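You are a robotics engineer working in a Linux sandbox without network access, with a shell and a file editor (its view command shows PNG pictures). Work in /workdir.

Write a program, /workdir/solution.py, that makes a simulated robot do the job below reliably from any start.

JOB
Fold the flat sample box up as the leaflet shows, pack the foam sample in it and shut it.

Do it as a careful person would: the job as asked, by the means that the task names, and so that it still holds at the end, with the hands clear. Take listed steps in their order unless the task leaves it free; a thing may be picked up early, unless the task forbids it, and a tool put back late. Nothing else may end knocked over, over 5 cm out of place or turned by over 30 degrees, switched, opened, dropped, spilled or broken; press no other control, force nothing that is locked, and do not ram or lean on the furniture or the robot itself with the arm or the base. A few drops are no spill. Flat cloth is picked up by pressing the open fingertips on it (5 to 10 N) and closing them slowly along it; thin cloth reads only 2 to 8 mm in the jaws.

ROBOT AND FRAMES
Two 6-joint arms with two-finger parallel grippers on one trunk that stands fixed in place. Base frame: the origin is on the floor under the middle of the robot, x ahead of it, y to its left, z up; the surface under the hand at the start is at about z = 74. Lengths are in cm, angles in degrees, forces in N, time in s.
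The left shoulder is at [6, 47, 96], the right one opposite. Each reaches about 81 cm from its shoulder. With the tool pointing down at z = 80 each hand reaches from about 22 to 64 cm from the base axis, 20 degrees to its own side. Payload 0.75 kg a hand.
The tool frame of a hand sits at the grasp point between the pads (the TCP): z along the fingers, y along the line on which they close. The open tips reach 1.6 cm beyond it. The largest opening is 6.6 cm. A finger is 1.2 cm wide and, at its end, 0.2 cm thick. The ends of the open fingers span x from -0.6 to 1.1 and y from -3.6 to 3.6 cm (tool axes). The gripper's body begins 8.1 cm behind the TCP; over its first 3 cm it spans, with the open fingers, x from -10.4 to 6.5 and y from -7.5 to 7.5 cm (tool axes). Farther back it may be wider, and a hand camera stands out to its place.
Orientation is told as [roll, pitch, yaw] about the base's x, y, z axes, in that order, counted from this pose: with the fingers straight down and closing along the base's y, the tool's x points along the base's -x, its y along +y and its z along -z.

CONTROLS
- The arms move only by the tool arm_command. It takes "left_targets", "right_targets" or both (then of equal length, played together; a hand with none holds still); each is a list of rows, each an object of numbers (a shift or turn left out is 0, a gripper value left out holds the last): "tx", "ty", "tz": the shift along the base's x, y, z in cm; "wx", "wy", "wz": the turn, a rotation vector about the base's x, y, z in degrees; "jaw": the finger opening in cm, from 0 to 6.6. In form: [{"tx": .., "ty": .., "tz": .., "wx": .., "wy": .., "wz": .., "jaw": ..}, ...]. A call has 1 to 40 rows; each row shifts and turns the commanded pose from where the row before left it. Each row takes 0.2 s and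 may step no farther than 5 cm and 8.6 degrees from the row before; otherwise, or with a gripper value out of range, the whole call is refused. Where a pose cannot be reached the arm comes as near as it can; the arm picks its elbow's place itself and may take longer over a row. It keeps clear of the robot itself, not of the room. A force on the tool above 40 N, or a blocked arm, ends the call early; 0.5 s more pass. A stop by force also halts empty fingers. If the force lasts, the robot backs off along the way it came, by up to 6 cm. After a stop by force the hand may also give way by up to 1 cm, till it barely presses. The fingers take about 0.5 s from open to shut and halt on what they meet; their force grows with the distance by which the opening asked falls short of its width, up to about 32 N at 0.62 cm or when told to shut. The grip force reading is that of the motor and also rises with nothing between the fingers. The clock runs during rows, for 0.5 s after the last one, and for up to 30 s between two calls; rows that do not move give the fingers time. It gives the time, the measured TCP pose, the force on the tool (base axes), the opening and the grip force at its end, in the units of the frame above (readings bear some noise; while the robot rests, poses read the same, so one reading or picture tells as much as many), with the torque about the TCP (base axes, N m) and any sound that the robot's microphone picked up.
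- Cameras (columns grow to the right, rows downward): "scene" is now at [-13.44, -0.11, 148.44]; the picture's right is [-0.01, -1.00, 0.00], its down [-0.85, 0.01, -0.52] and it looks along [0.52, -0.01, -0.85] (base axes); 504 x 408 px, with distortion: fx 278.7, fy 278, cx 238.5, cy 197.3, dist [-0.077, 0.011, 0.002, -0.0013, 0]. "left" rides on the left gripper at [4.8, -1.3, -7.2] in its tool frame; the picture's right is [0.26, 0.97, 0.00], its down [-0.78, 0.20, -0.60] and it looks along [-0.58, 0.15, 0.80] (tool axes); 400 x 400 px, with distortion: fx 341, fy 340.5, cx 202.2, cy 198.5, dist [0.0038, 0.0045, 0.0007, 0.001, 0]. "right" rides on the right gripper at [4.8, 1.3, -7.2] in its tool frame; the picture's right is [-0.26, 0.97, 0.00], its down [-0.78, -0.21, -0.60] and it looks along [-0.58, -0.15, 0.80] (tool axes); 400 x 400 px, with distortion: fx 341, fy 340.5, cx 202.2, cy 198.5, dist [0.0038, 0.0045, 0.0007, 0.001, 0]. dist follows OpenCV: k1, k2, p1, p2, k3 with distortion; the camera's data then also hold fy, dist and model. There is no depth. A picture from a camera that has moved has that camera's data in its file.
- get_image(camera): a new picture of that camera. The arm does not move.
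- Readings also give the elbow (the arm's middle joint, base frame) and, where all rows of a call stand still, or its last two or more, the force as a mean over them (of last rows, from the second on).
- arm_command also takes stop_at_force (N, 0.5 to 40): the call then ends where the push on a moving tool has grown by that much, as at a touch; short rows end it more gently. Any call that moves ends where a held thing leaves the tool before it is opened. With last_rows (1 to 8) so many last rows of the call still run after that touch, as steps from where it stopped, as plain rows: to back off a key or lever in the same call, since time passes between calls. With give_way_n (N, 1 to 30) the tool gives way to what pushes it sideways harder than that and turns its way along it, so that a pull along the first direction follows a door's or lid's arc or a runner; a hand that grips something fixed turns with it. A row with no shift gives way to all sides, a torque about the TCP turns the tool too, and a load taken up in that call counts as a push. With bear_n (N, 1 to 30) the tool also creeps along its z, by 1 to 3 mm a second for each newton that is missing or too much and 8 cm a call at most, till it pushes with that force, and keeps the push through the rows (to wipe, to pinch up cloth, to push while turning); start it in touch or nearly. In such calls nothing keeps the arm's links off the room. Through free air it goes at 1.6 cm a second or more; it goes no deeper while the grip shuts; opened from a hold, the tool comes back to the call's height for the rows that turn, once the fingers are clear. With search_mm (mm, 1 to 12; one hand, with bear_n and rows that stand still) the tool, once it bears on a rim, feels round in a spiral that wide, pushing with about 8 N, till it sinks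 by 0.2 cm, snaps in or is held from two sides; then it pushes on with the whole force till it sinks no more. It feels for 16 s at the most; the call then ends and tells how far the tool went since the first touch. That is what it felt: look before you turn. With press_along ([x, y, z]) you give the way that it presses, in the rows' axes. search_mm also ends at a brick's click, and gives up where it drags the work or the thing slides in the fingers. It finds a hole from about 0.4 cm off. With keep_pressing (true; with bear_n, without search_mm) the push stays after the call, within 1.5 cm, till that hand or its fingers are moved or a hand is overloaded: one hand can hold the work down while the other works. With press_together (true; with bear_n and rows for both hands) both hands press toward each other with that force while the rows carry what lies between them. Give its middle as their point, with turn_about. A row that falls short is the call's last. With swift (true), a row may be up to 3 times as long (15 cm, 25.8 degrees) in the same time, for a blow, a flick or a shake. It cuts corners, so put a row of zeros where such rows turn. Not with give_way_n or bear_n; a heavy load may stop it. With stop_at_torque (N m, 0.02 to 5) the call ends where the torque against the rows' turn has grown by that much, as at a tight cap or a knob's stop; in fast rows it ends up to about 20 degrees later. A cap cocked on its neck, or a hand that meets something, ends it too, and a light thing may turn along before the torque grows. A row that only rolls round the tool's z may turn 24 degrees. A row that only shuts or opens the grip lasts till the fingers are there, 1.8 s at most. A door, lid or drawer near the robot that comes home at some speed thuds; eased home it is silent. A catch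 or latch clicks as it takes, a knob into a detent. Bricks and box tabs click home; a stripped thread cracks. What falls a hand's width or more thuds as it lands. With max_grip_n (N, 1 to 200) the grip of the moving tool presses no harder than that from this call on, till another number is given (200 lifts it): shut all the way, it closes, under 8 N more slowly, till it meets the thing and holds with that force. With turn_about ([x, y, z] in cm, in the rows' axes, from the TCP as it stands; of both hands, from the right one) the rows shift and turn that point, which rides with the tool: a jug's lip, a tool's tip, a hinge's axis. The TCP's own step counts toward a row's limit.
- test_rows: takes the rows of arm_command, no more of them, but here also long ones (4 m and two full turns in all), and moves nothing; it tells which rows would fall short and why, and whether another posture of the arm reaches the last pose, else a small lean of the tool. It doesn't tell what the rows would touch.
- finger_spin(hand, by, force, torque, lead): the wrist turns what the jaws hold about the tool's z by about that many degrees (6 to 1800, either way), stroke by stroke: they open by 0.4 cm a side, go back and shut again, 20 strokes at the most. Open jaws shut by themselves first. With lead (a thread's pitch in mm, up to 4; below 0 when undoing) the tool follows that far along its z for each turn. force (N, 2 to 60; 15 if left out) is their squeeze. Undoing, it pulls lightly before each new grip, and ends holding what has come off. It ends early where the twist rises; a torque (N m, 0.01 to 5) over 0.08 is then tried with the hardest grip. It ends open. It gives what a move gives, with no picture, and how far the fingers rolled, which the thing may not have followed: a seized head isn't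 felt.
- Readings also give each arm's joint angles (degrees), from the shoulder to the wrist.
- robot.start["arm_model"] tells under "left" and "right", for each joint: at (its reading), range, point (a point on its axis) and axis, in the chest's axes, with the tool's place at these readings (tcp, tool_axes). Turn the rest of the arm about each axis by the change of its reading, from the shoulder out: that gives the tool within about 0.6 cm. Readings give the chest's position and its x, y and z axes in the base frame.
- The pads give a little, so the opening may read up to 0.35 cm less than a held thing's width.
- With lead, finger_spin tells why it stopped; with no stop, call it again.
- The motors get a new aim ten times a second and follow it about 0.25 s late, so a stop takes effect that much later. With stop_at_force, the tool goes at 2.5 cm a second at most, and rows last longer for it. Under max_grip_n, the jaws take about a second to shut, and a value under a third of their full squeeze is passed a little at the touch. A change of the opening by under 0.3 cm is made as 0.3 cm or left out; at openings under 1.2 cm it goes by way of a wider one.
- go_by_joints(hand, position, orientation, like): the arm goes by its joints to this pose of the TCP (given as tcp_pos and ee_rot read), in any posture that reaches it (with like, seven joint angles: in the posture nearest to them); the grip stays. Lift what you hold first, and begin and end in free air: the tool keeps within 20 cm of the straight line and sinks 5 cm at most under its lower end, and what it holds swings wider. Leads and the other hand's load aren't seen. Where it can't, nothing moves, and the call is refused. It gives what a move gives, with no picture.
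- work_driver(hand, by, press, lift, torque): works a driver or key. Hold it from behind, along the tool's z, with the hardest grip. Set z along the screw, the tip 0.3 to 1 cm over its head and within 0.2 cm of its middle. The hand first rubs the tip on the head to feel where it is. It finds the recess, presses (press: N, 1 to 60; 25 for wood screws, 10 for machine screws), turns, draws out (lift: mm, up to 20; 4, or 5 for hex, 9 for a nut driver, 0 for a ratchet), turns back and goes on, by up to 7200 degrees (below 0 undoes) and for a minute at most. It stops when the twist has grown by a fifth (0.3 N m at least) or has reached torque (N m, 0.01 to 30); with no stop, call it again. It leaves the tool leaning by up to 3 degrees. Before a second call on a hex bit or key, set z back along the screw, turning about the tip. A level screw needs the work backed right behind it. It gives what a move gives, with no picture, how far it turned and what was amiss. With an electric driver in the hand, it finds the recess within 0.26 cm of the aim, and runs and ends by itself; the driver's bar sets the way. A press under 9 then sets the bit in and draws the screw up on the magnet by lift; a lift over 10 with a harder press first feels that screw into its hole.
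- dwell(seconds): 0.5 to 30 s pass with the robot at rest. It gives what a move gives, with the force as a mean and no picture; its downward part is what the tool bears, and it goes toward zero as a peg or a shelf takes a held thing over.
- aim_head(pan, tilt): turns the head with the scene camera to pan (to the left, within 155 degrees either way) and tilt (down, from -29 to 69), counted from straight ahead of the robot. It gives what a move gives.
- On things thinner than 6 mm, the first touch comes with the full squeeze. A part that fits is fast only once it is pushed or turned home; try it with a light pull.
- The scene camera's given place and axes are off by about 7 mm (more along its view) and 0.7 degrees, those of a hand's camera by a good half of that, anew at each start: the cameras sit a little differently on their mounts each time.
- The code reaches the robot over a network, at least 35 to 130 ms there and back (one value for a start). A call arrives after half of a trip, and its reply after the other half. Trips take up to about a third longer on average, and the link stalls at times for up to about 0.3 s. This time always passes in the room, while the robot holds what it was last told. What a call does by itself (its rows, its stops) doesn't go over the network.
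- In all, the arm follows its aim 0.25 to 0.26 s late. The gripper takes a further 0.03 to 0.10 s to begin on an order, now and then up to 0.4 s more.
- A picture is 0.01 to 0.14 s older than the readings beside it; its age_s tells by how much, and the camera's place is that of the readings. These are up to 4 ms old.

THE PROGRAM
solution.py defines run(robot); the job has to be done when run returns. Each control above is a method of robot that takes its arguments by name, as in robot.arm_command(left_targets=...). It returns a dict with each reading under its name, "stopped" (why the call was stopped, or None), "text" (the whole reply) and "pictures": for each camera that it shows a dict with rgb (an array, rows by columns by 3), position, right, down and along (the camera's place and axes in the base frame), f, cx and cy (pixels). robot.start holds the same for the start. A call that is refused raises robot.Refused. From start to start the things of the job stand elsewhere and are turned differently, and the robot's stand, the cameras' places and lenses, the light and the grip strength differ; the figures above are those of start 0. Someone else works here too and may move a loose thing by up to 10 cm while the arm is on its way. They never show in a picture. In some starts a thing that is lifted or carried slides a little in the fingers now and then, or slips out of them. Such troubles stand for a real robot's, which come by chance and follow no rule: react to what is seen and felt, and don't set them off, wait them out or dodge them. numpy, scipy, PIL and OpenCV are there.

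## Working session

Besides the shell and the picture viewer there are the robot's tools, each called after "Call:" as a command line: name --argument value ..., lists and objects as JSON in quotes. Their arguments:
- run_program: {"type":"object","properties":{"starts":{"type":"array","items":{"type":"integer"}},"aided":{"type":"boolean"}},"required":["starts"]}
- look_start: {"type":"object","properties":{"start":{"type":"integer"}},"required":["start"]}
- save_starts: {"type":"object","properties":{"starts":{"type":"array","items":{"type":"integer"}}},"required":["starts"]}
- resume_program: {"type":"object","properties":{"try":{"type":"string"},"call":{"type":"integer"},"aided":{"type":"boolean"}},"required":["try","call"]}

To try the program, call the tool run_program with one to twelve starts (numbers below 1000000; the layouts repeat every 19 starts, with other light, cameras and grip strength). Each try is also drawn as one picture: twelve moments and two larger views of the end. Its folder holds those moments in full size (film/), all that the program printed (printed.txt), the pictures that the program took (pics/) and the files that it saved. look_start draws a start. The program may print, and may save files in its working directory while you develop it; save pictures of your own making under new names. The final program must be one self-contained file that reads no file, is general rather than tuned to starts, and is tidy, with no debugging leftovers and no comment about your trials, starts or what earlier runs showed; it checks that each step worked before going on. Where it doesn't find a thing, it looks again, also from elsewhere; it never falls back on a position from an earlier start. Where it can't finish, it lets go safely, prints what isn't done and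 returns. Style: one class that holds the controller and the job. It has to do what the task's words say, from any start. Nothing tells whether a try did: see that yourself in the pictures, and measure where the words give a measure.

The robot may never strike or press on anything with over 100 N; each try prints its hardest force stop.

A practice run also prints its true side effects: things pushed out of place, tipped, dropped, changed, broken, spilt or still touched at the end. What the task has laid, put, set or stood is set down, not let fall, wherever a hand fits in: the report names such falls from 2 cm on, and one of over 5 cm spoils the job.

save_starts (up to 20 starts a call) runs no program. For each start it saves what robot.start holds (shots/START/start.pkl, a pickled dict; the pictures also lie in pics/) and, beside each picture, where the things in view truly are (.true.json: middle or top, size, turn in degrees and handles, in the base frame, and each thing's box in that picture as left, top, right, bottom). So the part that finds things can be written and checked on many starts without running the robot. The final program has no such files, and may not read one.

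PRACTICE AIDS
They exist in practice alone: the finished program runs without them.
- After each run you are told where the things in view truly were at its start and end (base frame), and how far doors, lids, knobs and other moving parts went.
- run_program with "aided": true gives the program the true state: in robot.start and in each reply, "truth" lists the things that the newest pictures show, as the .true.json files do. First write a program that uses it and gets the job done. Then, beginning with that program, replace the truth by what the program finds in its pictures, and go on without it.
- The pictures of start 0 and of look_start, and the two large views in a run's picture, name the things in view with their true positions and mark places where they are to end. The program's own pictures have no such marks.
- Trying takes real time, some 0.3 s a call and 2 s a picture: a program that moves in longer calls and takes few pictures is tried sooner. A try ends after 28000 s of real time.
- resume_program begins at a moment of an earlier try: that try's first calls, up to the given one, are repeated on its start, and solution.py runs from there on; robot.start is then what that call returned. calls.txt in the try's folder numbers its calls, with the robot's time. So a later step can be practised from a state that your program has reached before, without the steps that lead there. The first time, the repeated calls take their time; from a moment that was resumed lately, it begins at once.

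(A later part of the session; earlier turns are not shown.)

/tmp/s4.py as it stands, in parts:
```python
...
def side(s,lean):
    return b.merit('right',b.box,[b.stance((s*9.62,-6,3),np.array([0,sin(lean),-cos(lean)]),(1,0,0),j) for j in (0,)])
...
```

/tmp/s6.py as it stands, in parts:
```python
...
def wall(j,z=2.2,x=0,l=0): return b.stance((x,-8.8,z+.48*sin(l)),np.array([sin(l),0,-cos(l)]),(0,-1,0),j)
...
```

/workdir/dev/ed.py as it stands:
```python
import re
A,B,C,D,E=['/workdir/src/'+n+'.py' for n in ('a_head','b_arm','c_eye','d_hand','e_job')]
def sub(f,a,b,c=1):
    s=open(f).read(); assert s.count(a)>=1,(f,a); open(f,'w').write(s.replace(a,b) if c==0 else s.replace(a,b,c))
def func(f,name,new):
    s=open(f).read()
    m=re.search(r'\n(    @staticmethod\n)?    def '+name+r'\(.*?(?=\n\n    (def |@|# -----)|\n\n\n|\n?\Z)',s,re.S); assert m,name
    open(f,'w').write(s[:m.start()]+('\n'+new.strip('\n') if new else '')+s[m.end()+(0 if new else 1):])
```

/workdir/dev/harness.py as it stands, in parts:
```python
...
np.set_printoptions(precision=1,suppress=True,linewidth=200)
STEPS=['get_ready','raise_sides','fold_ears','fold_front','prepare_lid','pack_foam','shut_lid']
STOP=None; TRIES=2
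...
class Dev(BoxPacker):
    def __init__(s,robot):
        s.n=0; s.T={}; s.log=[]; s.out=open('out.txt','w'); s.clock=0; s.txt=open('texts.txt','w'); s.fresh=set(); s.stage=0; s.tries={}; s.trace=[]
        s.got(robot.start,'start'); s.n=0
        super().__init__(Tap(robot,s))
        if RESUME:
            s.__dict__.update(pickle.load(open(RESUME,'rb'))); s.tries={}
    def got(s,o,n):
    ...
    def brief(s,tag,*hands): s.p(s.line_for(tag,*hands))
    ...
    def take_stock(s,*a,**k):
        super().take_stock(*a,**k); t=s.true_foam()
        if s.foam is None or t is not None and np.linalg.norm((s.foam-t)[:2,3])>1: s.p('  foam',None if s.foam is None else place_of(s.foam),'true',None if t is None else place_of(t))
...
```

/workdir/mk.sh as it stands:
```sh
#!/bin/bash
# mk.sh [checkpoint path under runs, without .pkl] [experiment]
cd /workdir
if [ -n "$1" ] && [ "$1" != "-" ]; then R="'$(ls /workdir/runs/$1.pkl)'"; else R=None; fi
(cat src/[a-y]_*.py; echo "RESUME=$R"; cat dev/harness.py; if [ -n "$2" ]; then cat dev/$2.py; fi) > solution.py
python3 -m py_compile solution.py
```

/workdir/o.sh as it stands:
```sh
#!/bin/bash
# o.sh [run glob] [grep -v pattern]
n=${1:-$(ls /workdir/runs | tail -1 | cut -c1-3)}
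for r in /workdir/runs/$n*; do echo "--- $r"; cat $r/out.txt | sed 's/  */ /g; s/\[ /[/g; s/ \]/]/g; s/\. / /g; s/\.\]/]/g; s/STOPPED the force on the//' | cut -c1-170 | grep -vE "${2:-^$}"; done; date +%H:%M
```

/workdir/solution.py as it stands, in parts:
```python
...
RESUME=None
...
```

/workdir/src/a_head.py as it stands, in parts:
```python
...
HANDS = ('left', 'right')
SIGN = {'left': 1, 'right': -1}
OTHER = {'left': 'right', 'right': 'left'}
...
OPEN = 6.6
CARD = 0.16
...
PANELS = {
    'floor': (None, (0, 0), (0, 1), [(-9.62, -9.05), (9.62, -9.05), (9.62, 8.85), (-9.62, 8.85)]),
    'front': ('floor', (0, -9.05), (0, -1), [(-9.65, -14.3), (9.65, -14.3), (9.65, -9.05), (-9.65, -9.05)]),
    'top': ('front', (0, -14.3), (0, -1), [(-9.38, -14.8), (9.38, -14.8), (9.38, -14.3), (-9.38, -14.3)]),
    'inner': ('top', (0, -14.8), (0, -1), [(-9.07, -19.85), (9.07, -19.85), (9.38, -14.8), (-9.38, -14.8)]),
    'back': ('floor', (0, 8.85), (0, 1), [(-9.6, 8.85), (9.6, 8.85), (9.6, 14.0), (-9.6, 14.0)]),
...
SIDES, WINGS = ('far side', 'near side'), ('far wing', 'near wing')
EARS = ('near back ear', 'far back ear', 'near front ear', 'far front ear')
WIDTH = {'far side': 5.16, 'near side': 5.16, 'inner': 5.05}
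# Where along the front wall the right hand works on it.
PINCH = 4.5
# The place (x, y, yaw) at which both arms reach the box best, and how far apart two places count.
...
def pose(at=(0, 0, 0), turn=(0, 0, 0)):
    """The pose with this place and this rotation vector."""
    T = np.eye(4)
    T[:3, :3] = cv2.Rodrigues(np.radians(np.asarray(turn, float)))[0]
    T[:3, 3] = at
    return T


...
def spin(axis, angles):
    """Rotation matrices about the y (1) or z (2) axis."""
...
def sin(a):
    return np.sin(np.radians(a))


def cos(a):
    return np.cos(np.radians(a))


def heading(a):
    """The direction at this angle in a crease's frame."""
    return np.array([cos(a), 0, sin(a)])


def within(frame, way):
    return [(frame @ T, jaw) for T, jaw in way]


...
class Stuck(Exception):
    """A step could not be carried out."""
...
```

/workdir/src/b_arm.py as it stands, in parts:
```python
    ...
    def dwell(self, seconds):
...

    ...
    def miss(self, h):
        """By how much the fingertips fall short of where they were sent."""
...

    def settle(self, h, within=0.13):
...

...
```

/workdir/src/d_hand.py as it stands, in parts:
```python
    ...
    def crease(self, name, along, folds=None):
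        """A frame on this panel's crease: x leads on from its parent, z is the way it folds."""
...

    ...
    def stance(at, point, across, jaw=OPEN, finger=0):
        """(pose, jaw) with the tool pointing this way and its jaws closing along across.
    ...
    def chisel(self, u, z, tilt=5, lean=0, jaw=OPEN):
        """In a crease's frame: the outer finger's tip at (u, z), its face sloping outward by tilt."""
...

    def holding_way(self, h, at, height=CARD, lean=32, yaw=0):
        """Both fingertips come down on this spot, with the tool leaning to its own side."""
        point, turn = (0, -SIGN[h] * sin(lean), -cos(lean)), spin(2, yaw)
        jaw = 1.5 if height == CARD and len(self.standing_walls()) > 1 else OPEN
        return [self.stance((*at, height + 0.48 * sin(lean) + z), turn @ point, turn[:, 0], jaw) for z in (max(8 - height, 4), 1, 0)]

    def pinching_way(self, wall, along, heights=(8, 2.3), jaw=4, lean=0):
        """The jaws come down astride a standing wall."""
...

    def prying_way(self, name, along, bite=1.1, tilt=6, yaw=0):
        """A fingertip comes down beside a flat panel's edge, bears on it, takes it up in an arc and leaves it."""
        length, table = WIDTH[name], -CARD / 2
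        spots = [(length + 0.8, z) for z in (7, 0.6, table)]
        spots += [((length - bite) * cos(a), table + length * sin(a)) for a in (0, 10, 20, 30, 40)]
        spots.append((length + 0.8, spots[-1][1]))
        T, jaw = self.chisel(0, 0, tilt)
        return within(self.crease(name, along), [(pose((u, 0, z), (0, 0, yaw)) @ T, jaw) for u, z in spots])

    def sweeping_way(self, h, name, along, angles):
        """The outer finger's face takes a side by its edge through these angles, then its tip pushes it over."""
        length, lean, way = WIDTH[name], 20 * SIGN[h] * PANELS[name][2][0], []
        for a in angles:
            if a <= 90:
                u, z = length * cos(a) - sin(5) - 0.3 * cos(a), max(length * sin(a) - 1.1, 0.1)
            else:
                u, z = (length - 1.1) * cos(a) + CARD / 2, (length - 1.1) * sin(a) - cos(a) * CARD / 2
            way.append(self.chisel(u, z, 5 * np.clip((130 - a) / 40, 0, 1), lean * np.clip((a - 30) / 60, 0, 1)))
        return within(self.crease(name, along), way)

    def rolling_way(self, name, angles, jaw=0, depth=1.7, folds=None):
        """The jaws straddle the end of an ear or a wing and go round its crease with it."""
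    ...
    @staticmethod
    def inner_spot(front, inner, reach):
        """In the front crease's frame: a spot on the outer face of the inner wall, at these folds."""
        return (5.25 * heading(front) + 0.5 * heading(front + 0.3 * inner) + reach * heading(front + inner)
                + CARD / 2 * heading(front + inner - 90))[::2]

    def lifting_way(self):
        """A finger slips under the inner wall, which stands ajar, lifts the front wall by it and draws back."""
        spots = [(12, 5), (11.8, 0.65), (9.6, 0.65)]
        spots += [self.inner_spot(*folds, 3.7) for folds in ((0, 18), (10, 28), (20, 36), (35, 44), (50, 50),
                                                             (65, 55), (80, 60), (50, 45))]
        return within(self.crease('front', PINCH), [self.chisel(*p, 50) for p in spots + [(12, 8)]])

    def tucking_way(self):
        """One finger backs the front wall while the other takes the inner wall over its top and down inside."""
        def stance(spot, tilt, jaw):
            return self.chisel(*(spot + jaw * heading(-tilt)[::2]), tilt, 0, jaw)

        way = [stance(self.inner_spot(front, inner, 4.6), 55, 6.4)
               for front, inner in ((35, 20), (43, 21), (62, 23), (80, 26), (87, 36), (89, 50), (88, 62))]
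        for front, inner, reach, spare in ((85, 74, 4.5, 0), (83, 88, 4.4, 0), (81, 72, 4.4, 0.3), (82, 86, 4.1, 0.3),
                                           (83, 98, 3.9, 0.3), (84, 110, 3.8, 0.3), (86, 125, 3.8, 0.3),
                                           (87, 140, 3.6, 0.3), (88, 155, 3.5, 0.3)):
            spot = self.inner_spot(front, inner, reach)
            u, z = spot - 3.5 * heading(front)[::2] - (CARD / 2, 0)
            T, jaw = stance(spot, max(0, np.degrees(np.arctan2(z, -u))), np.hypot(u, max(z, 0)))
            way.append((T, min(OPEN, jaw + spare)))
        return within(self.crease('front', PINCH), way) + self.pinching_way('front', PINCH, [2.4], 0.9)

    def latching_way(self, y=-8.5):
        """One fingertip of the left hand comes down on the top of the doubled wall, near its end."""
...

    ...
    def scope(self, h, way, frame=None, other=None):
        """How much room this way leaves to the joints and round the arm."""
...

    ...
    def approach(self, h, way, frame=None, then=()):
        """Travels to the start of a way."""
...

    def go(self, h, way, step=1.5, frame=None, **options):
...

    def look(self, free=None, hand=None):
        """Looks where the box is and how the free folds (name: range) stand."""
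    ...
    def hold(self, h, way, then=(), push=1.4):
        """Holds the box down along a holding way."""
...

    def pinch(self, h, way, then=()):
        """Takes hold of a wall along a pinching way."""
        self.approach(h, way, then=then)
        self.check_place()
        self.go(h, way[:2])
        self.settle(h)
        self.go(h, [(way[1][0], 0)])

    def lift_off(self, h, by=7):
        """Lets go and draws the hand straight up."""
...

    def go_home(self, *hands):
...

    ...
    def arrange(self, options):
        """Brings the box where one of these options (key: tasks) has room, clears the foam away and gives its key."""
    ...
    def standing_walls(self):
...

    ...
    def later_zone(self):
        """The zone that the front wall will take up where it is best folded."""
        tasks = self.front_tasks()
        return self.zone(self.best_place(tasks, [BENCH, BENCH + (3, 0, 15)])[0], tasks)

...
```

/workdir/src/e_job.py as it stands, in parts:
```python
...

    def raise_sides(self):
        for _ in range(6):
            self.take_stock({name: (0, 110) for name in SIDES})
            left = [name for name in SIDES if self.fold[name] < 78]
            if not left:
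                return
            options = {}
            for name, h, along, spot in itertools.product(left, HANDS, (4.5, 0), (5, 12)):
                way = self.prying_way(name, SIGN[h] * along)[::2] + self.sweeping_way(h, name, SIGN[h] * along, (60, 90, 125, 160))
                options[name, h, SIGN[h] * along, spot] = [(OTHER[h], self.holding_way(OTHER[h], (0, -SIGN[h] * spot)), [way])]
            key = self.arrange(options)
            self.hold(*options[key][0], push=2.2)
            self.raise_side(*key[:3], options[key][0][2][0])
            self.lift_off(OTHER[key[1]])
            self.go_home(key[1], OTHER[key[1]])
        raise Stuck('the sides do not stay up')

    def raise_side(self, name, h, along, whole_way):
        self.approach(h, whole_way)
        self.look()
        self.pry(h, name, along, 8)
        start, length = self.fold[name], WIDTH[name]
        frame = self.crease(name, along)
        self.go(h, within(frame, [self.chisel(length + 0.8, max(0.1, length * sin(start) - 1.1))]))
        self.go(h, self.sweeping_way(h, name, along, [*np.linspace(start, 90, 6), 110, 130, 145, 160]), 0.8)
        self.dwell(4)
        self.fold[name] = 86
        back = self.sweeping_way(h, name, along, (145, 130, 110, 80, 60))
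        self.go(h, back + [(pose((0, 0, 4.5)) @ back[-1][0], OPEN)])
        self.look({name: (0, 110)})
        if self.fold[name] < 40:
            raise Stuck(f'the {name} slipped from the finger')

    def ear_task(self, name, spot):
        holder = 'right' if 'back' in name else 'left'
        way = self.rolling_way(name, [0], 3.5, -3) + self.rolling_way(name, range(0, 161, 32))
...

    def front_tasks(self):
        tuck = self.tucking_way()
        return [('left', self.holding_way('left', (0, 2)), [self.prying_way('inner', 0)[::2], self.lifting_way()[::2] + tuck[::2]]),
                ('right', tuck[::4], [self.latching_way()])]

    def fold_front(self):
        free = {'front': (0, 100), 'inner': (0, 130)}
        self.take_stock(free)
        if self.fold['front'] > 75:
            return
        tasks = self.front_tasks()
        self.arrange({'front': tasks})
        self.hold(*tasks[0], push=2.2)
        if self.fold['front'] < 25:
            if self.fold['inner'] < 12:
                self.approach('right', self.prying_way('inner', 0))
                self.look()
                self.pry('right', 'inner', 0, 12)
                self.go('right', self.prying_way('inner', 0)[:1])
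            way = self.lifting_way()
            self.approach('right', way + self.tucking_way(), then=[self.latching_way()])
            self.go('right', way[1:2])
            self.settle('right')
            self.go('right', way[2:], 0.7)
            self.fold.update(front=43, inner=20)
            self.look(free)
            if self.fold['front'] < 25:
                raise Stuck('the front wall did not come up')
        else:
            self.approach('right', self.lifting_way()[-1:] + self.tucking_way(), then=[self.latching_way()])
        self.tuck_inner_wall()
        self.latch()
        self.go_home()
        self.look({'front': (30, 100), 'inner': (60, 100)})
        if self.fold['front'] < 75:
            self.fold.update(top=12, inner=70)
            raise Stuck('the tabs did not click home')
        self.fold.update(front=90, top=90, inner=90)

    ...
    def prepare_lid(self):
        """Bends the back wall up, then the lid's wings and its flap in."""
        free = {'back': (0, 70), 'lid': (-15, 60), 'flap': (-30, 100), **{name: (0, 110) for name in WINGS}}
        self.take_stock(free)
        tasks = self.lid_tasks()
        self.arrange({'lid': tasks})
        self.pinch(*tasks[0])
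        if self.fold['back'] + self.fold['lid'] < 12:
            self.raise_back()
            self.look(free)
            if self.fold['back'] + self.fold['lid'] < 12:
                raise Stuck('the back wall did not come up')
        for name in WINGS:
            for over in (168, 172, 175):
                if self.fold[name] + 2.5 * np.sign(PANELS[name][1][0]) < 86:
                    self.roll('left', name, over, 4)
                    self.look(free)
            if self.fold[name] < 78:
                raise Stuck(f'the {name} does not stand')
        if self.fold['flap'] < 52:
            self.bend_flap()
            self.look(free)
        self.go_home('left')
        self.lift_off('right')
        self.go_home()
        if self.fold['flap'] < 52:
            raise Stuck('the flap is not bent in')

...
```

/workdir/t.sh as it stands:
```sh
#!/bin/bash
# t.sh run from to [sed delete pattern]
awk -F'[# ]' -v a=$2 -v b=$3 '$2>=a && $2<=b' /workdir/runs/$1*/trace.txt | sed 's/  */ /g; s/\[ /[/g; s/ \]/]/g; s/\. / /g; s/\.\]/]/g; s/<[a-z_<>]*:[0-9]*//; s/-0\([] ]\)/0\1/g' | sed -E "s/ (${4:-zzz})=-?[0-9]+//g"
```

```bash
cd /workdir; cat > /tmp/e1.py <<'E'
exec(open('dev/ed.py').read())
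sub(A,"""WIDTH = {'far side': 5.16, 'near side': 5.16, 'inner': 5.05}
# Where along the front wall the right hand works on it.
PINCH = 4.5""","""SIDE = 5.16
# Where along the front wall the right hand lifts it, and where it tucks the inner wall in.
LIFT, PINCH = -3.0, 4.5""")
func(D,'holding_way','''
    def holding_way(self, h, at, height=CARD, lean=32, yaw=0, jaw=OPEN):
        """Both fingertips come down on this spot, with the tool leaning to its own side."""
        point, turn = (0, -SIGN[h] * sin(lean), -cos(lean)), spin(2, yaw)
        jaw = 1.5 if height == CARD and len(self.standing_walls()) > 1 else jaw
        return [self.stance((*at, height + 0.48 * sin(lean) + z), turn @ point, turn[:, 0], jaw)
                for z in (max(8 - height, 4), 1, 0)]
''')
func(D,'prying_way','''
    def tipping_way(self, wall, along, lean, angles):
        """The jaws take a side wall and tip the floor up by it, about the crease across from it."""
        way, x = self.pinching_way(wall, along, lean=lean), PANELS[wall][1][0]
        return way + [(pose((-x, 0, 0), (0, -np.sign(x) * a, 0)) @ pose((x, 0, 0)) @ way[-1][0], 0) for a in angles]

    def prying_way(self, name, along, bite=1.5, tilt=6, yaw=0):
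        """A fingertip comes down beside a flat side's edge, bears on it, takes it up in an arc and leaves it."""
        table = -CARD / 2
        spots = [(SIDE + 0.8, z) for z in (7, 0.6, table)]
        spots += [((SIDE - bite) * cos(a), table + SIDE * sin(a)) for a in (0, 10, 20, 30, 40)]
        spots.append((SIDE + 0.8, spots[-1][1]))
        T, jaw = self.chisel(0, 0, tilt)
        return within(self.crease(name, along), [(pose((u, 0, z), (0, 0, yaw)) @ T, jaw) for u, z in spots])
''')
func(D,'sweeping_way','''
    def sweeping_way(self, h, name, along, angles):
        """The outer finger's face takes a side by its edge through these angles, then its tip pushes it over."""
        lean, way = 20 * SIGN[h] * PANELS[name][2][0], []
        for a in angles:
            if a <= 90:
                u, z = SIDE * cos(a) - sin(5) - 0.3 * cos(a), max(SIDE * sin(a) - 1.1, 0.1)
            else:
                u, z = (SIDE - 1.1) * cos(a) + CARD / 2, (SIDE - 1.1) * sin(a) - cos(a) * CARD / 2
            way.append(self.chisel(u, z, 5 * np.clip((130 - a) / 40, 0, 1), lean * np.clip((a - 30) / 60, 0, 1)))
        return within(self.crease(name, along), way)
''')
sub(D,'''"""A finger slips under the inner wall, which stands ajar, lifts the front wall by it and draws back."""''','''"""A finger slips under the inner wall of the tipped box, lifts the front wall by it and draws back."""''')
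sub(D,"return within(self.crease('front', PINCH), [self.chisel(*p, 50) for p in spots + [(12, 8)]])","return within(self.crease('front', LIFT), [self.chisel(*p, 50) for p in spots + [(12, 8)]])")
func(D,'pry','''
    def pry(self, h, name, along):
        """Lifts a side that lies on the table by pressing a fingertip on its edge, until it stays ajar."""
        start = self.box[:2, 3]
        for bite, tilt, yaw, aside in ((1.5, 6, 22, 0), (1.5, 5, -22, 0.7), (1.7, 8, 22, -0.7), (1.2, 5, -22, 0)) * 2:
            ways = (self.prying_way(name, along + aside, bite, tilt, y) for y in (yaw, -yaw))
            way = next((way for way in ways if self.scope(h, way[1:]) > 1.5), self.prying_way(name, along, bite))
            self.go(h, way[1:2])
            self.settle(h)
            self.pressing[h] = 0.4
            self.go(h, way[2:4], 0.5)
            self.pressing[h] = 0
            way = within(pose((0, 0, -self.miss(h)[2] - 0.15)), way)
            self.go(h, way[3:4])
            del self.pressing[h]
            self.go(h, way[4:-1], 1)
            self.go(h, way[-1:])
            self.fold[name] = AJAR
            self.look({name: (0, 40)}, h)
            if self.fold[name] >= AJAR:
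                return
            if np.linalg.norm(self.box[:2, 3] - start) > 1.5:
                break
        raise Stuck(f'the {name} does not come up')
''')
sub(A,"SIDE = 5.16\n","# The width of a side, and the angle from which a finger can sweep it up.\nSIDE, AJAR = 5.16, 8\n")
sub(D,"def pinch(self, h, way, then=()):\n        \"\"\"Takes hold of a wall along a pinching way.\"\"\"","def pinch(self, h, way, then=()):\n        \"\"\"Takes hold of a wall along a pinching way.\"\"\"")
func(E,'raise_sides','''
    def raise_sides(self):
        far, near = SIDES
        for _ in range(7):
            self.take_stock({name: (0, 110) for name in SIDES})
            if self.fold[far] < 78:
                self.raise_side(far)
            elif self.fold[near] < AJAR:
                self.crack_near_side()
            elif self.fold[near] < 78:
                self.raise_side(near)
            else:
                return
        raise Stuck('the sides do not stay up')

    def crack_near_side(self):
        """One hand pins the near side while the other tips the floor up, so that the side stays ajar."""
        options = {}
        for h, along, lean in itertools.product(HANDS, (4, 0), (0, 20)):
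            way = self.tipping_way('far side', SIGN[h] * along, -SIGN[h] * lean, (14, 28, 42))
            pin = self.holding_way(OTHER[h], (-12.6, -SIGN[h] * 3), CARD, 20, 0, 1.5)
            options[h, along, lean] = [(OTHER[h], pin, [way])]
        (other, pin, (way,)), = options[self.arrange(options)]
        h = OTHER[other]
        self.hold(other, pin, [way])
        self.pinch(h, way)
        self.go(h, way[2:], 1)
        self.dwell(3)
        self.go(h, way[3:1:-1], 1)
        self.lift_off(other)
        self.go(h, [(way[1][0], 0)], 1)
        self.fold['near side'] = 15
        self.lift_off(h)
        self.go_home()
''')
func(E,'raise_side','''
    def raise_side(self, name):
        """Bends a side over so far that it springs back to stand square."""
        options, over = {}, 153
        for h, along, spot in itertools.product(HANDS, (4.5, 0), (5, 12)):
            way = self.prying_way(name, SIGN[h] * along)[::2] + self.sweeping_way(h, name, SIGN[h] * along, (60, 90, 125, over))
            options[h, SIGN[h] * along, spot] = [(OTHER[h], self.holding_way(OTHER[h], (0, -SIGN[h] * spot)), [way])]
        key = h, along, _ = self.arrange(options)
        (other, hold, (way,)), = options[key]
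        self.hold(other, hold, [way], 2.2)
        self.approach(h, way)
        self.look()
        if self.fold[name] < AJAR:
            self.pry(h, name, along)
        start = self.fold[name]
        self.go(h, within(self.crease(name, along), [self.chisel(SIDE + 0.8, max(0.1, SIDE * sin(start) - 1.1))]))
        self.go(h, self.sweeping_way(h, name, along, [*np.linspace(start, 90, 6), 110, 130, 145, over]), 0.8)
        self.settle(h, 0.2)
        self.dwell(4)
        self.fold[name] = 88
        back = self.sweeping_way(h, name, along, (145, 130, 110, 80, 60))
        self.go(h, back + [(pose((0, 0, 4.5)) @ back[-1][0], OPEN)])
        self.lift_off(other)
        self.go_home(h, other)
''')
func(E,'front_tasks','''
    def front_tasks(self):
        tuck = self.tucking_way()
        return [('left', self.tipping_way('near side', 2, -15, (12, 0)), [self.lifting_way()[::2] + tuck[::2]]),
                ('right', tuck[::4], [self.latching_way()])]
''')
sub(E,"""        self.hold(*tasks[0], push=2.2)
        if self.fold['front'] < 25:
            if self.fold['inner'] < 12:
                self.approach('right', self.prying_way('inner', 0))
                self.look()
                self.pry('right', 'inner', 0, 12)
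                self.go('right', self.prying_way('inner', 0)[:1])
            way = self.lifting_way()
            self.approach('right', way + self.tucking_way(), then=[self.latching_way()])
            self.go('right', way[1:2])
            self.settle('right')
            self.go('right', way[2:], 0.7)
            self.fold.update(front=43, inner=20)
            self.look(free)
            if self.fold['front'] < 25:
                raise Stuck('the front wall did not come up')
        else:
            self.approach('right', self.lifting_way()[-1:] + self.tucking_way(), then=[self.latching_way()])
""","""        self.pinch(*tasks[0])
        self.look()
        way, (tipped, down) = self.lifting_way(), tasks[0][1][2:]
        flat = self.fold['front'] < 25
        self.approach('right', (way if flat else way[-1:]) + self.tucking_way(), then=[self.latching_way()])
        if flat:
            self.go('right', way[1:2])
            self.settle('right')
            self.go('left', [tipped])
            self.go('right', way[2:3], 0.7)
            self.go('left', [down], 1)
        self.pressing['left'] = 1
        self.go('left', [down])
        if flat:
            self.go('right', way[3:], 0.7)
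            self.fold.update(front=43, inner=20)
            self.look(free)
            if self.fold['front'] < 25:
                raise Stuck('the front wall did not come up')
""")
E
python3 /tmp/e1.py; grep -n WIDTH src/*.py; cat runs/065_start4/calls.txt | sed -n '215,219p'; ./mk.sh 065_start4/ck_fold_front
```

```text
215 477.6 s arm_command
216 483.2 s arm_command
217 483.3 s get_image
218 484.6 s get_image
219 491.4 s arm_command
```

```bash
cd /workdir; cat > mk.sh <<'E'
#!/bin/bash
# mk.sh [checkpoint paths under runs, without .pkl, comma separated] [experiment]
cd /workdir; R=""
if [ -n "$1" ] && [ "$1" != "-" ]; then for c in ${1//,/ }; do R="$R'$(ls /workdir/runs/$c.pkl)',"; done; fi
(cat src/[a-y]_*.py; echo "RESUME=[$R]"; cat dev/harness.py; if [ -n "$2" ]; then cat dev/$2.py; fi) > solution.py
python3 -m py_compile solution.py
E
python3 - <<'E'
exec(open('/workdir/dev/ed.py').read())
H='/workdir/dev/harness.py'
sub(H,"""        if RESUME:
            s.__dict__.update(pickle.load(open(RESUME,'rb'))); s.tries={}""","""        if robot.start.get('clock',0)>1:
            c=min((pickle.load(open(f,'rb')) for f in RESUME),key=lambda c:abs(c['clock']-robot.start['clock'])+np.abs(c['reading']['left_tcp_pos']-np.array(robot.start['left_tcp_pos'])).sum())
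            s.__dict__.update(c); s.tries={}""")
E
./mk.sh 065_start4/ck_fold_front,065_start18/ck_fold_front
```

```text
(no output)
```

Call:
resume_program --try "065_start4" --call 217 --aided true

```text
start 4: the program ran to its end; ended at 608 s after 62 calls; force stops 0; side effects: none; picture: runs/067_start4/film.png
truly, at the start (base frame, cm): flat sample box middle [36.2, 4.1, 74.1], turned 10.0 degrees; foam sample middle [36.8, -24.4, 75.7], turned 47.0 degrees; flat sample box inside top [36.2, 4.3, 74.2], turned 10.0 degrees; flat sample box inner wall middle [39.2, -12.8, 74.1], turned to -0.0 degrees (shut 90.0, open 0.0); flat sample box left front ear middle [26.2, -9.5, 74.1], turned to -0.0 degrees (shut 90.0, open 0.0); flat sample box wall top middle [38.7, -10.0, 74.1], turned to -0.0 degrees (shut 90.0, open 0.0); flat sample box front wall middle [38.2, -7.3, 74.1], turned to -0.0 degrees (shut 90.0, open 0.0); flat sample box back wall middle [34.1, 15.5, 74.1], turned to -0.0 degrees (shut 90.0, open 0.0); flat sample box left back ear middle [22.2, 13.3, 74.1], turned to 0.0 degrees (shut 90.0, open 0.0); flat sample box lid middle [32.1, 26.5, 74.1], turned to 0.0 degrees (shut 90.0, open 0.0); flat sample box right back ear middle [46.1, 17.6, 74.1], turned to 0.0 degrees (shut 90.0, open 0.0); flat sample box left side middle [24.2, 2.0, 74.1], turned to 0.0 degrees (shut 90.0, open 0.0); flat sample box left lid wing middle [20.9, 24.9, 74.1], turned to 0.0 degrees (shut 90.0, open 0.0); flat sample box right side middle [48.2, 6.3, 74.1], turned to 0.0 degrees (shut 90.0, open 0.0); flat sample box right front ear middle [50.2, -5.2, 74.1], turned to -0.0 degrees (shut 90.0, open 0.0); flat sample box right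 lid wing middle [43.2, 28.9, 74.1], turned to 0.0 degrees (shut 90.0, open 0.0)
truly, at the end (base frame, cm): flat sample box middle [36.9, 0.9, 74.1], turned 7.0 degrees; foam sample middle [36.0, -40.8, 75.7], turned 1.0 degrees; flat sample box inside top [36.9, 1.1, 74.2], turned 7.0 degrees; flat sample box lid flap middle [32.7, 34.2, 74.1], turned to 0.5 degrees (shut 90.0, open 0.0); flat sample box lid middle [34.0, 23.5, 74.1], turned to -0.0 degrees (shut 90.0, open 0.0); flat sample box left lid wing middle [22.7, 22.5, 74.1], turned to 0.5 degrees (shut 90.0, open 0.0); flat sample box right lid wing middle [45.2, 25.3, 74.1], turned to 0.6 degrees (shut 90.0, open 0.0); flat sample box inner wall middle [38.1, -8.9, 80.0], turned to 38.3 degrees (shut 90.0, open 0.0); flat sample box back wall middle [35.4, 12.4, 74.1], turned to -0.0 degrees (shut 90.0, open 0.0); flat sample box left back ear middle [28.7, 9.3, 76.8], turned to 77.3 degrees (shut 90.0, open 0.0); flat sample box right back ear middle [42.8, 11.2, 76.9], turned to 75.7 degrees (shut 90.0, open 0.0); flat sample box front wall middle [38.2, -9.6, 76.2], turned to 51.7 degrees (shut 90.0, open 0.0)
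truly, parts that move: flat sample box inner wall turns from 90 (shut) to 0 (open) degrees: -0 at the start, -0 to 68.3 on the way, 38.3 at the end; flat sample box left front ear turns from 90 (shut) to 0 (open) degrees: -0 at the start, -30 to 154.2 on the way, 87.2 at the end; flat sample box wall top turns from 90 (shut) to 0 (open) degrees: -0 at the start, -0 to 99.7 on the way, 57.4 at the end; flat sample box front wall turns from 90 (shut) to 0 (open) degrees: -0 at the start, -0.2 to 90.5 on the way, 51.7 at the end; flat sample box back wall turns from 90 (shut) to 0 (open) degrees: -0 at the start, -1 to 3.5 on the way, -0 at the end; flat sample box left back ear turns from 90 (shut) to 0 (open) degrees: 0 at the start, -29.9 to 157.9 on the way, 77.3 at the end; flat sample box lid turns from 90 (shut) to 0 (open) degrees: 0 at the start, -0.2 to 3.5 on the way, -0 at the end; flat sample box right back ear turns from 90 (shut) to 0 (open) degrees: 0 at the start, -15.3 to 155.4 on the way, 75.7 at the end
While folding the front wall: the inner wall did not go down.
While folding the front wall: the inner wall did not go down.
```

```bash
cd /workdir; ./o.sh
```

```text
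--- /workdir/runs/067_start4
== fold_front call 217 t=483 cpu=1
 #218 look 396/3 [36 0.5 2.4] err[-0.6 -0 -0.8] front=2(-0) inner=-1(0) nfe=97(78)
 foam [34.9 -40.8 180] true [36 -40.8 1]
 arranged front 0s
 #220 look 252/24 [36 0.5 2.4] err[-0.6 -0 -0.8] nfe=97(78)
 #226 look 303/7 [35.7 0.5 2.4] err[-0.7 -0.1 -0.7] nfe=97(78)
 #236 look 305/15 [35.5 0.5 3.3] err[-0.6 -0.1 -0.6] front=42(43) inner=2(1) nfe=97(88)
 LET GO <run_path>.Stuck: the inner wall did not go down
== fold_front2 call 252 t=554 cpu=4
 #253 look 393/16 [35.6 2.5 5.1] err[-0.5 -0.1 -0.7] front=44(50) inner=5(1) nfe=97(87)
 foam [34.9 -40.7 -179.6] true [36 -40.8 1]
 arranged front 0s
 #255 look 251/29 [35.6 2.5 5.3] err[-0.5 -0 -0.4] nfe=97(87)
 #259 look 293/22 [35.8 2.4 5.6] err[-0.4 -0.1 -0.5] nfe=97(87)
 #270 STOPPED stopped in row 1 (right hand): the held thing left the tool; the commanded pose is now the measured one
 LET GO <run_path>.Stuck: the inner wall did not go down
== fold_front3 call 279 t=608 cpu=6
end 279 607.8 cpu=6
#279 final [36.9 1 7.1] front=52 top=57 inner=38 fs=89 ffe=88 fbe=76 ns=89 nfe=87 nbe=89
01:35
```

```bash
cd /workdir; ./t.sh 067 218 280 'fbe|nbe|back|lid|flap|fw|nw'
```

```text
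#219 travel:443 l:[-9.4 2 7.7] miss[-0.4 0 0.3] j3.99 [36.6 0.6 3.2] fs=84 ffe=88 ns=87 nfe=78
#221 pinch:1119 l:[-9.8 1.9 2.3] miss[0 0.1 0] j3.99 [36.6 0.6 3.2] fs=84 ffe=88 ns=87 nfe=78
#222 settle:359 l:[-9.7 2 2.2] miss[-0.1 0 0.1] j3.99 [36.6 0.6 3.2] fs=84 ffe=88 ns=87 nfe=78
#223 settle:359 l:[-9.8 2.2 2.3] miss[0 -0.2 0] j3.99 [36.6 0.6 3.2] fs=84 ffe=88 ns=87 nfe=78
#224 settle:359 l:[-9.7 2 2.3] miss[-0.1 0 0] j3.99 [36.6 0.6 3.2] fs=84 ffe=88 ns=87 nfe=78
#225 pinch:1121 l:[-9.7 1.9 2.3] miss[-0.1 0.1 0] j0.08 [36.3 0.6 3.1] fs=84 ffe=88 ns=90 nfe=78
#227 travel:443 r:[-2.7 -18.8 7] miss[-0.3 -0.1 0.6] j6.57 [36.3 0.6 3.1] fs=84 ffe=88 ns=90 nfe=78
#228 fold_front:1515 r:[-3.1 -18.9 3.2] miss[0 0.2 0] j6.57 [36.3 0.6 3.1] fs=84 ffe=88 ns=90 nfe=78
#229 settle:359 r:[-3 -18.7 3.2] miss[0 0 0] j6.57 [36.3 0.6 3.1] fs=84 ffe=88 ns=90 nfe=78
#230 fold_front:1517 l:[-8.9 1.9 6.3] miss[0 0.1 -0.1] j0.08 [36.2 0.5 3] tilt 10 fs=84 ffe=88 ns=91 nfe=78
#231 fold_front:1518 r:[-3.1 -16.5 3.2] miss[0.1 -0.1 0.1] j6.57 [36.2 0.5 3] tilt 10 fs=84 ffe=88 ns=91 nfe=78
#232 fold_front:1519 l:[-9.8 2.2 2.3] miss[0 -0.2 0] j0.08 [36 0.9 3.9] front=5 top=3 inner=2 fs=84 ffe=88 ns=90 nfe=78
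#233 fold_front:1521 l:[-9.8 2 2.3] miss[-0.1 0 0] j0.08 [36 0.8 3.9] front=5 top=3 inner=2 fs=84 ffe=88 ns=90 nfe=78
#234 fold_front:1523 r:[-2.8 -8.8 11.3] miss[-0.2 -0.1 -0.6] j6.57 [36.1 0.6 3.9] front=76 top=4 inner=4 fs=84 ffe=88 ns=90 nfe=78
#235 fold_front:1523 r:[-3.3 -19 10.5] miss[0.3 0 0.1] j6.57 [36.1 0.6 3.9] front=43 top=1 inner=1 fs=84 ffe=88 ns=90 nfe=78
#237 tuck_inner_wall:1539 r:[4.5 -18.4 4.2] miss[0 0.1 0.3] j6.57 [36.1 0.5 3.9] front=41 top=1 inner=1 fs=84 ffe=88 ns=90 nfe=87
#238 tuck_inner_wall:1540 r:[4.6 -7.6 5.1] miss[-0.1 0.2 0] j5.28 [36.2 0.5 4.3] front=82 fs=84 ffe=88 ns=90 nfe=89
#239 tuck_inner_wall:1544 r:[4.6 -7.8 5.6] miss[-0.1 0 0.1] j6.0 [36.2 0.5 4.3] front=80 fs=84 ffe=88 ns=90 nfe=89
#240 tuck_inner_wall:1544 r:[4.3 -7.6 5] miss[0.2 0 0.1] j5.36 [36.2 0.5 4.3] tilt 1 front=82 fs=84 ffe=88 ns=91 nfe=89
#241 tuck_inner_wall:1544 r:[4.6 -7.6 4.6] miss[-0.1 0 0.1] j4.79 [36.2 0.5 4.3] front=82 fs=84 ffe=88 ns=90 nfe=89
#242 tuck_inner_wall:1544 r:[4.5 -7.7 4.2] miss[0 0.1 0] j4.52 [36.2 0.5 4.3] tilt 1 front=82 fs=84 ffe=88 ns=91 nfe=89
#243 tuck_inner_wall:1544 r:[4.5 -7.7 3.7] miss[0 0.1 0] j3.95 [36.2 0.5 4.3] tilt 1 front=84 fs=84 ffe=89 ns=91 nfe=90
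#244 tuck_inner_wall:1544 r:[4.6 -7.9 3.3] miss[-0.1 0 -0.1] j3.31 [36.2 0.5 4.3] front=87 fs=84 ffe=89 ns=90 nfe=90
#245 tuck_inner_wall:1544 r:[4.6 -8.3 2.6] miss[-0.1 0.1 0] j2.47 [36.2 0.5 4.3] front=86 fs=84 ffe=89 ns=90 nfe=90
#246 tuck_inner_wall:1544 r:[4.6 -8.9 2.4] miss[-0.1 0.1 0] j0.87 [36.2 0.5 4.3] front=89 top=1 inner=1 fs=84 ffe=90 ns=90 nfe=90
#247 tuck_inner_wall:1545 r:[4.7 -9 2.4] miss[-0.2 0.2 0] j0.3 [36.2 0.6 4.8] front=90 top=1 fs=84 ffe=90 ns=90 nfe=90
#248 lift_off:1127 l:[-9.5 2.1 9.1] miss[0 0 0.2] j3.0 [35.9 1 4.5] front=90 top=1 fs=84 ffe=90 ns=88 nfe=90
#249 let_go:1709 l:[-9.7 3.8 16.5] miss[0.1 -0.1 -0.1] j4.48 [35.9 1 4.2] front=90 top=1 fs=84 ffe=90 ns=88 nfe=90
#250 travel:443 l:[-2.9 39.5 28.4] miss[0.4 0.2 0] j4.48 [35.9 1.1 4.3] front=90 top=1 fs=84 ffe=90 ns=88 nfe=90
#251 let_go:1709 r:[4 -8.3 10.2] miss[0.4 -0.2 -0.1] j3.04 [35.6 2.1 4.2] tilt 10 front=62 top=2 inner=2 fs=81 ffe=84 ns=87 nfe=87
#252 travel:443 r:[-7.2 -39.9 28.5] miss[0.2 -0.2 -0.1] j3.0 [36.1 2.5 5.7] front=50 top=1 inner=1 fs=81 ffe=84 ns=87 nfe=87
#254 travel:443 l:[-9.3 1.9 7.7] miss[-0.5 0 0.3] j3.99 [36.1 2.6 5.7] front=50 top=1 inner=1 fs=80 ffe=83 ns=87 nfe=87
#256 pinch:1119 l:[-9.8 2.1 2.1] miss[0 -0.1 0.2] j3.99 [36.1 2.6 5.7] front=50 top=1 inner=1 fs=80 ffe=83 ns=87 nfe=87
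#257 settle:359 l:[-9.8 2 2.3] miss[0 0 0] j3.99 [36.1 2.6 5.7] front=50 top=1 inner=1 fs=80 ffe=83 ns=87 nfe=87
#258 pinch:1121 l:[-9.5 1.8 2.6] miss[-0.3 0.1 -0.3] j0.08 [36.1 2.5 6] tilt 1 front=50 top=1 inner=1 fs=80 ffe=83 ns=89 nfe=87
#260 travel:443 r:[-2.7 -19.2 10] miss[-0.3 0.2 0.6] j6.61 [36.2 2.4 6.2] tilt 1 front=50 top=1 inner=1 fs=80 ffe=83 ns=89 nfe=87
#261 fold_front:1521 l:[-9.7 1.9 2.3] miss[-0.2 0.1 0] j0.08 [36.2 2.5 6.3] front=50 top=1 inner=1 fs=80 ffe=83 ns=90 nfe=88
#262 tuck_inner_wall:1539 r:[4.6 -18.4 4.6] miss[-0.1 0.1 -0.1] j6.61 [36.2 2.5 6.3] front=50 top=1 inner=1 fs=80 ffe=83 ns=90 nfe=88
#263 tuck_inner_wall:1540 r:[4.8 -7.3 5.5] miss[-0.3 -0.1 -0.4] j5.24 [36.2 2.5 6.5] front=90 top=57 inner=13 fs=84 ffe=98 ns=90 nfe=90
#264 tuck_inner_wall:1544 r:[4.4 -7.8 5.5] miss[0.1 0.1 0.2] j6.16 [36.2 2.5 6.5] front=90 top=48 inner=8 fs=84 ffe=94 ns=90 nfe=90
#265 tuck_inner_wall:1544 r:[4.3 -7.8 5.2] miss[0.2 0.2 -0.1] j5.36 [36.2 2.5 6.5] front=90 top=57 inner=11 fs=85 ffe=96 ns=90 nfe=90
#266 tuck_inner_wall:1544 r:[4.4 -7.6 4.8] miss[0.1 0 -0.1] j4.83 [36.2 2.5 6.5] front=90 top=71 inner=12 fs=87 ffe=95 ns=90 nfe=90
#267 tuck_inner_wall:1544 r:[4.4 -7.7 4.3] miss[0.1 0.1 -0.1] j4.29 [36.2 2.5 6.5] front=88 top=87 inner=12 fs=89 ffe=92 ns=90 nfe=90
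#268 tuck_inner_wall:1544 r:[4.4 -7.8 3.8] miss[0.1 0.2 -0.1] j3.88 [36.2 2.5 6.5] front=88 top=99 inner=18 fs=90 ffe=90 ns=90 nfe=90
#269 tuck_inner_wall:1544 r:[4.4 -7.9 3.2] miss[0.2 0 -0.1] j3.04 [36.2 2.5 6.7] front=89 top=99 inner=33 fs=90 ffe=90 ns=90 nfe=90
#270 tuck_inner_wall:1544 r:[4.4 -8.2 2.9] miss[0.1 0 -0.3] j2.2 [36.2 2.4 6.5] front=89 top=99 inner=48 fs=90 ffe=90 ns=90 nfe=90
#271 tuck_inner_wall:1544 r:[4.5 -8.2 2.6] miss[0 -0.1 0] j2.17 [36.2 2.5 7] front=89 top=100 inner=51 fs=90 ffe=90 ns=90 nfe=90
#272 tuck_inner_wall:1544 r:[4.4 -8.5 2.4] miss[0.1 -0.3 0] j1.52 [36.2 2.5 6.7] front=89 top=99 inner=64 fs=90 ffe=90 ns=90 nfe=90
#273 tuck_inner_wall:1545 r:[4.4 -8.6 2.4] miss[0.1 -0.2 0] j1.44 [36.2 2.4 6.5] front=89 top=98 inner=65 fs=90 ffe=90 ns=90 nfe=90
#274 lift_off:1127 l:[-9.3 1.1 10.9] miss[-0.6 0.9 -1.6] j2.96 [36.3 2.2 6] front=89 top=98 inner=65 fs=90 ffe=90 ns=90 nfe=90
#276 let_go:1709 l:[-9 2.5 18.7] miss[-0.3 0.3 -0.4] j4.45 [36.4 2.2 6.2] front=89 top=97 inner=67 fs=90 ffe=90 ns=90 nfe=90
#277 travel:443 l:[-1.4 37 29.3] miss[0 0.9 -0.9] j4.45 [36.4 2.1 6.2] front=89 top=96 inner=68 fs=90 ffe=90 ns=90 nfe=90
#278 let_go:1709 r:[4.6 -9.1 9.4] miss[0 0.2 0.5] j3.04 [36.6 0.5 6.1] tilt 11 front=86 top=76 inner=50 fs=89 ffe=89 ns=89 nfe=89
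#279 travel:443 r:[-9.3 -41.7 28.8] miss[0.1 -0.1 -0.4] j3.0 [36.9 1 7.1] front=52 top=57 inner=38 fs=89 ffe=88 ns=89 nfe=87
```

```bash
cd /workdir; cat > /tmp/e2.py <<'E'
exec(open('dev/ed.py').read())
func(D,'inner_spot','''
    @staticmethod
    def inner_spot(front, inner, reach):
        """In the front crease's frame: a spot on the outer face of the inner wall, folded so far from the front wall."""
        return (5.25 * heading(front) + 0.5 * heading(front + min(0.8 * inner, 95)) + reach * heading(front + inner)
                + CARD / 2 * heading(front + inner - 90))[::2]
''')
sub(D,"""        spots += [self.inner_spot(*folds, 3.7) for folds in ((0, 18), (10, 28), (20, 36), (35, 44), (50, 50),
                                                             (65, 55), (80, 60), (50, 45))]
""","""        spots += [self.inner_spot(front, 5, 3.6) for front in (10, 25, 40, 55, 70, 85, 65, 40)]
""")
sub(D,"for p in spots + [(12, 8)]])","for p in spots + [(13, 6)]])")
sub(D,"""        way = [stance(self.inner_spot(front, inner, 4.6), 55, 6.4)
               for front, inner in ((35, 20), (43, 21), (62, 23), (80, 26), (87, 36), (89, 50), (88, 62))]""",
"""        way = [stance(self.inner_spot(front, inner, 4.2), 55, 6.4)
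               for front, inner in ((36, 0), (50, 0), (70, 0), (88, 5), (90, 25), (90, 45), (88, 62))]""")
sub(E,"self.fold.update(front=43, inner=20)","self.fold.update(front=48)")
E
python3 /tmp/e2.py; cat > dev/y3.py <<'E'
def tuck(s):
    way = s.tucking_way()
    s.go('right', way[:1])
    for w in way[1:9]: s.go('right', [w], 0.7)
    s.pressing['right'] = 0
    for step in way[9:]:
        s.go('right', [step], 0.7, max_grip_n=7)
    for g in (12,18,25,200):
        s.go('right', [(way[-1][0], 0)], max_grip_n=g); s.dwell(1.5); s.brief(f'grip {g}','right')
        if s.clicks: break
    if not s.clicks:
      for z in (1.5,0.8):
        s.go('right', s.pinching_way('front', PINCH, [2.4,z], 1.8),max_grip_n=200); s.go('right', s.pinching_way('front', PINCH, [z], 0)); s.dwell(1.5); s.brief(f'z {z}','right')
        if s.clicks: break
    s.go('right', s.pinching_way('front', PINCH, [2.4], 3),max_grip_n=200);s.dwell(1); s.brief('open')
    raise Halt
Dev.tuck_inner_wall=tuck
E
./mk.sh 065_start4/ck_fold_front y3
```

```text
(no output)
```

Call:
resume_program --try "065_start4" --call 217 --aided true

```text
start 4: the program ran to its end; ended at 564 s after 52 calls; force stops 0; side effects: sample box left side is still touched; sample box inner is still touched; picture: runs/068_start4/film.png
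truly, at the start (base frame, cm): flat sample box middle [36.2, 4.1, 74.1], turned 10.0 degrees; foam sample middle [36.8, -24.4, 75.7], turned 47.0 degrees; flat sample box inside top [36.2, 4.3, 74.2], turned 10.0 degrees; flat sample box inner wall middle [39.2, -12.8, 74.1], turned to -0.0 degrees (shut 90.0, open 0.0); flat sample box left front ear middle [26.2, -9.5, 74.1], turned to -0.0 degrees (shut 90.0, open 0.0); flat sample box wall top middle [38.7, -10.0, 74.1], turned to -0.0 degrees (shut 90.0, open 0.0); flat sample box front wall middle [38.2, -7.3, 74.1], turned to -0.0 degrees (shut 90.0, open 0.0); flat sample box back wall middle [34.1, 15.5, 74.1], turned to -0.0 degrees (shut 90.0, open 0.0); flat sample box left back ear middle [22.2, 13.3, 74.1], turned to 0.0 degrees (shut 90.0, open 0.0); flat sample box lid middle [32.1, 26.5, 74.1], turned to 0.0 degrees (shut 90.0, open 0.0); flat sample box right back ear middle [46.1, 17.6, 74.1], turned to 0.0 degrees (shut 90.0, open 0.0); flat sample box left side middle [24.2, 2.0, 74.1], turned to 0.0 degrees (shut 90.0, open 0.0); flat sample box left lid wing middle [20.9, 24.9, 74.1], turned to 0.0 degrees (shut 90.0, open 0.0); flat sample box right side middle [48.2, 6.3, 74.1], turned to 0.0 degrees (shut 90.0, open 0.0); flat sample box right front ear middle [50.2, -5.2, 74.1], turned to -0.0 degrees (shut 90.0, open 0.0); flat sample box right lid wing middle [43.2, 28.9, 74.1], turned to 0.0 degrees (shut 90.0, open 0.0)
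truly, at the end (base frame, cm): flat sample box middle [36.4, 0.6, 74.1], turned 7.0 degrees; foam sample middle [36.0, -40.8, 75.7], turned 1.0 degrees; flat sample box left side middle [26.9, -0.5, 76.7], turned to 89.7 degrees (shut 90.0, open 0.0); flat sample box right front ear middle [44.4, -7.4, 77.0], turned to 88.0 degrees (shut 90.0, open 0.0); flat sample box wall top middle [37.6, -9.6, 79.4], turned to 2.5 degrees (shut 90.0, open 0.0); flat sample box front wall middle [37.5, -8.9, 76.6], turned to 76.2 degrees (shut 90.0, open 0.0); flat sample box inner wall middle [37.7, -10.0, 82.2], turned to 2.3 degrees (shut 90.0, open 0.0); flat sample box right side middle [46.3, 1.7, 76.7], turned to 83.8 degrees (shut 90.0, open 0.0); flat sample box left front ear middle [30.8, -8.9, 76.7], turned to 89.0 degrees (shut 90.0, open 0.0); flat sample box back wall middle [35.1, 12.1, 74.1], turned to 0.1 degrees (shut 90.0, open 0.0); flat sample box left lid wing middle [22.6, 22.3, 74.1], turned to 0.7 degrees (shut 90.0, open 0.0); flat sample box lid middle [33.9, 23.2, 74.1], turned to -0.1 degrees (shut 90.0, open 0.0); flat sample box right lid wing middle [45.1, 24.9, 74.2], turned to 1.3 degrees (shut 90.0, open 0.0); leaflet for the sample box middle [70.5, 5.5, 87.3], turned -93.0 degrees; flat sample box lid flap middle [32.6, 33.9, 74.1], turned to 0.0 degrees (shut 90.0, open 0.0)
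truly, parts that move: flat sample box inner wall turns from 90 (shut) to 0 (open) degrees: -0 at the start, -5 to 2.7 on the way, 2.3 at the end; flat sample box left front ear turns from 90 (shut) to 0 (open) degrees: -0 at the start, -0 to 90.1 on the way, 89 at the end; flat sample box wall top turns from 90 (shut) to 0 (open) degrees: -0 at the start, -4.3 to 3 on the way, 2.5 at the end; flat sample box front wall turns from 90 (shut) to 0 (open) degrees: -0 at the start, -0 to 90.5 on the way, 76.2 at the end; flat sample box back wall turns from 90 (shut) to 0 (open) degrees: -0 at the start, -0.7 to 0.9 on the way, 0.1 at the end; flat sample box left back ear turns from 90 (shut) to 0 (open) degrees: 0 at the start, 0 to 0 on the way, 0 at the end; flat sample box lid turns from 90 (shut) to 0 (open) degrees: 0 at the start, -0.2 to 0.4 on the way, -0.1 at the end; flat sample box right back ear turns from 90 (shut) to 0 (open) degrees: 0 at the start, 0 to 75.6 on the way, 75.6 at the end
```

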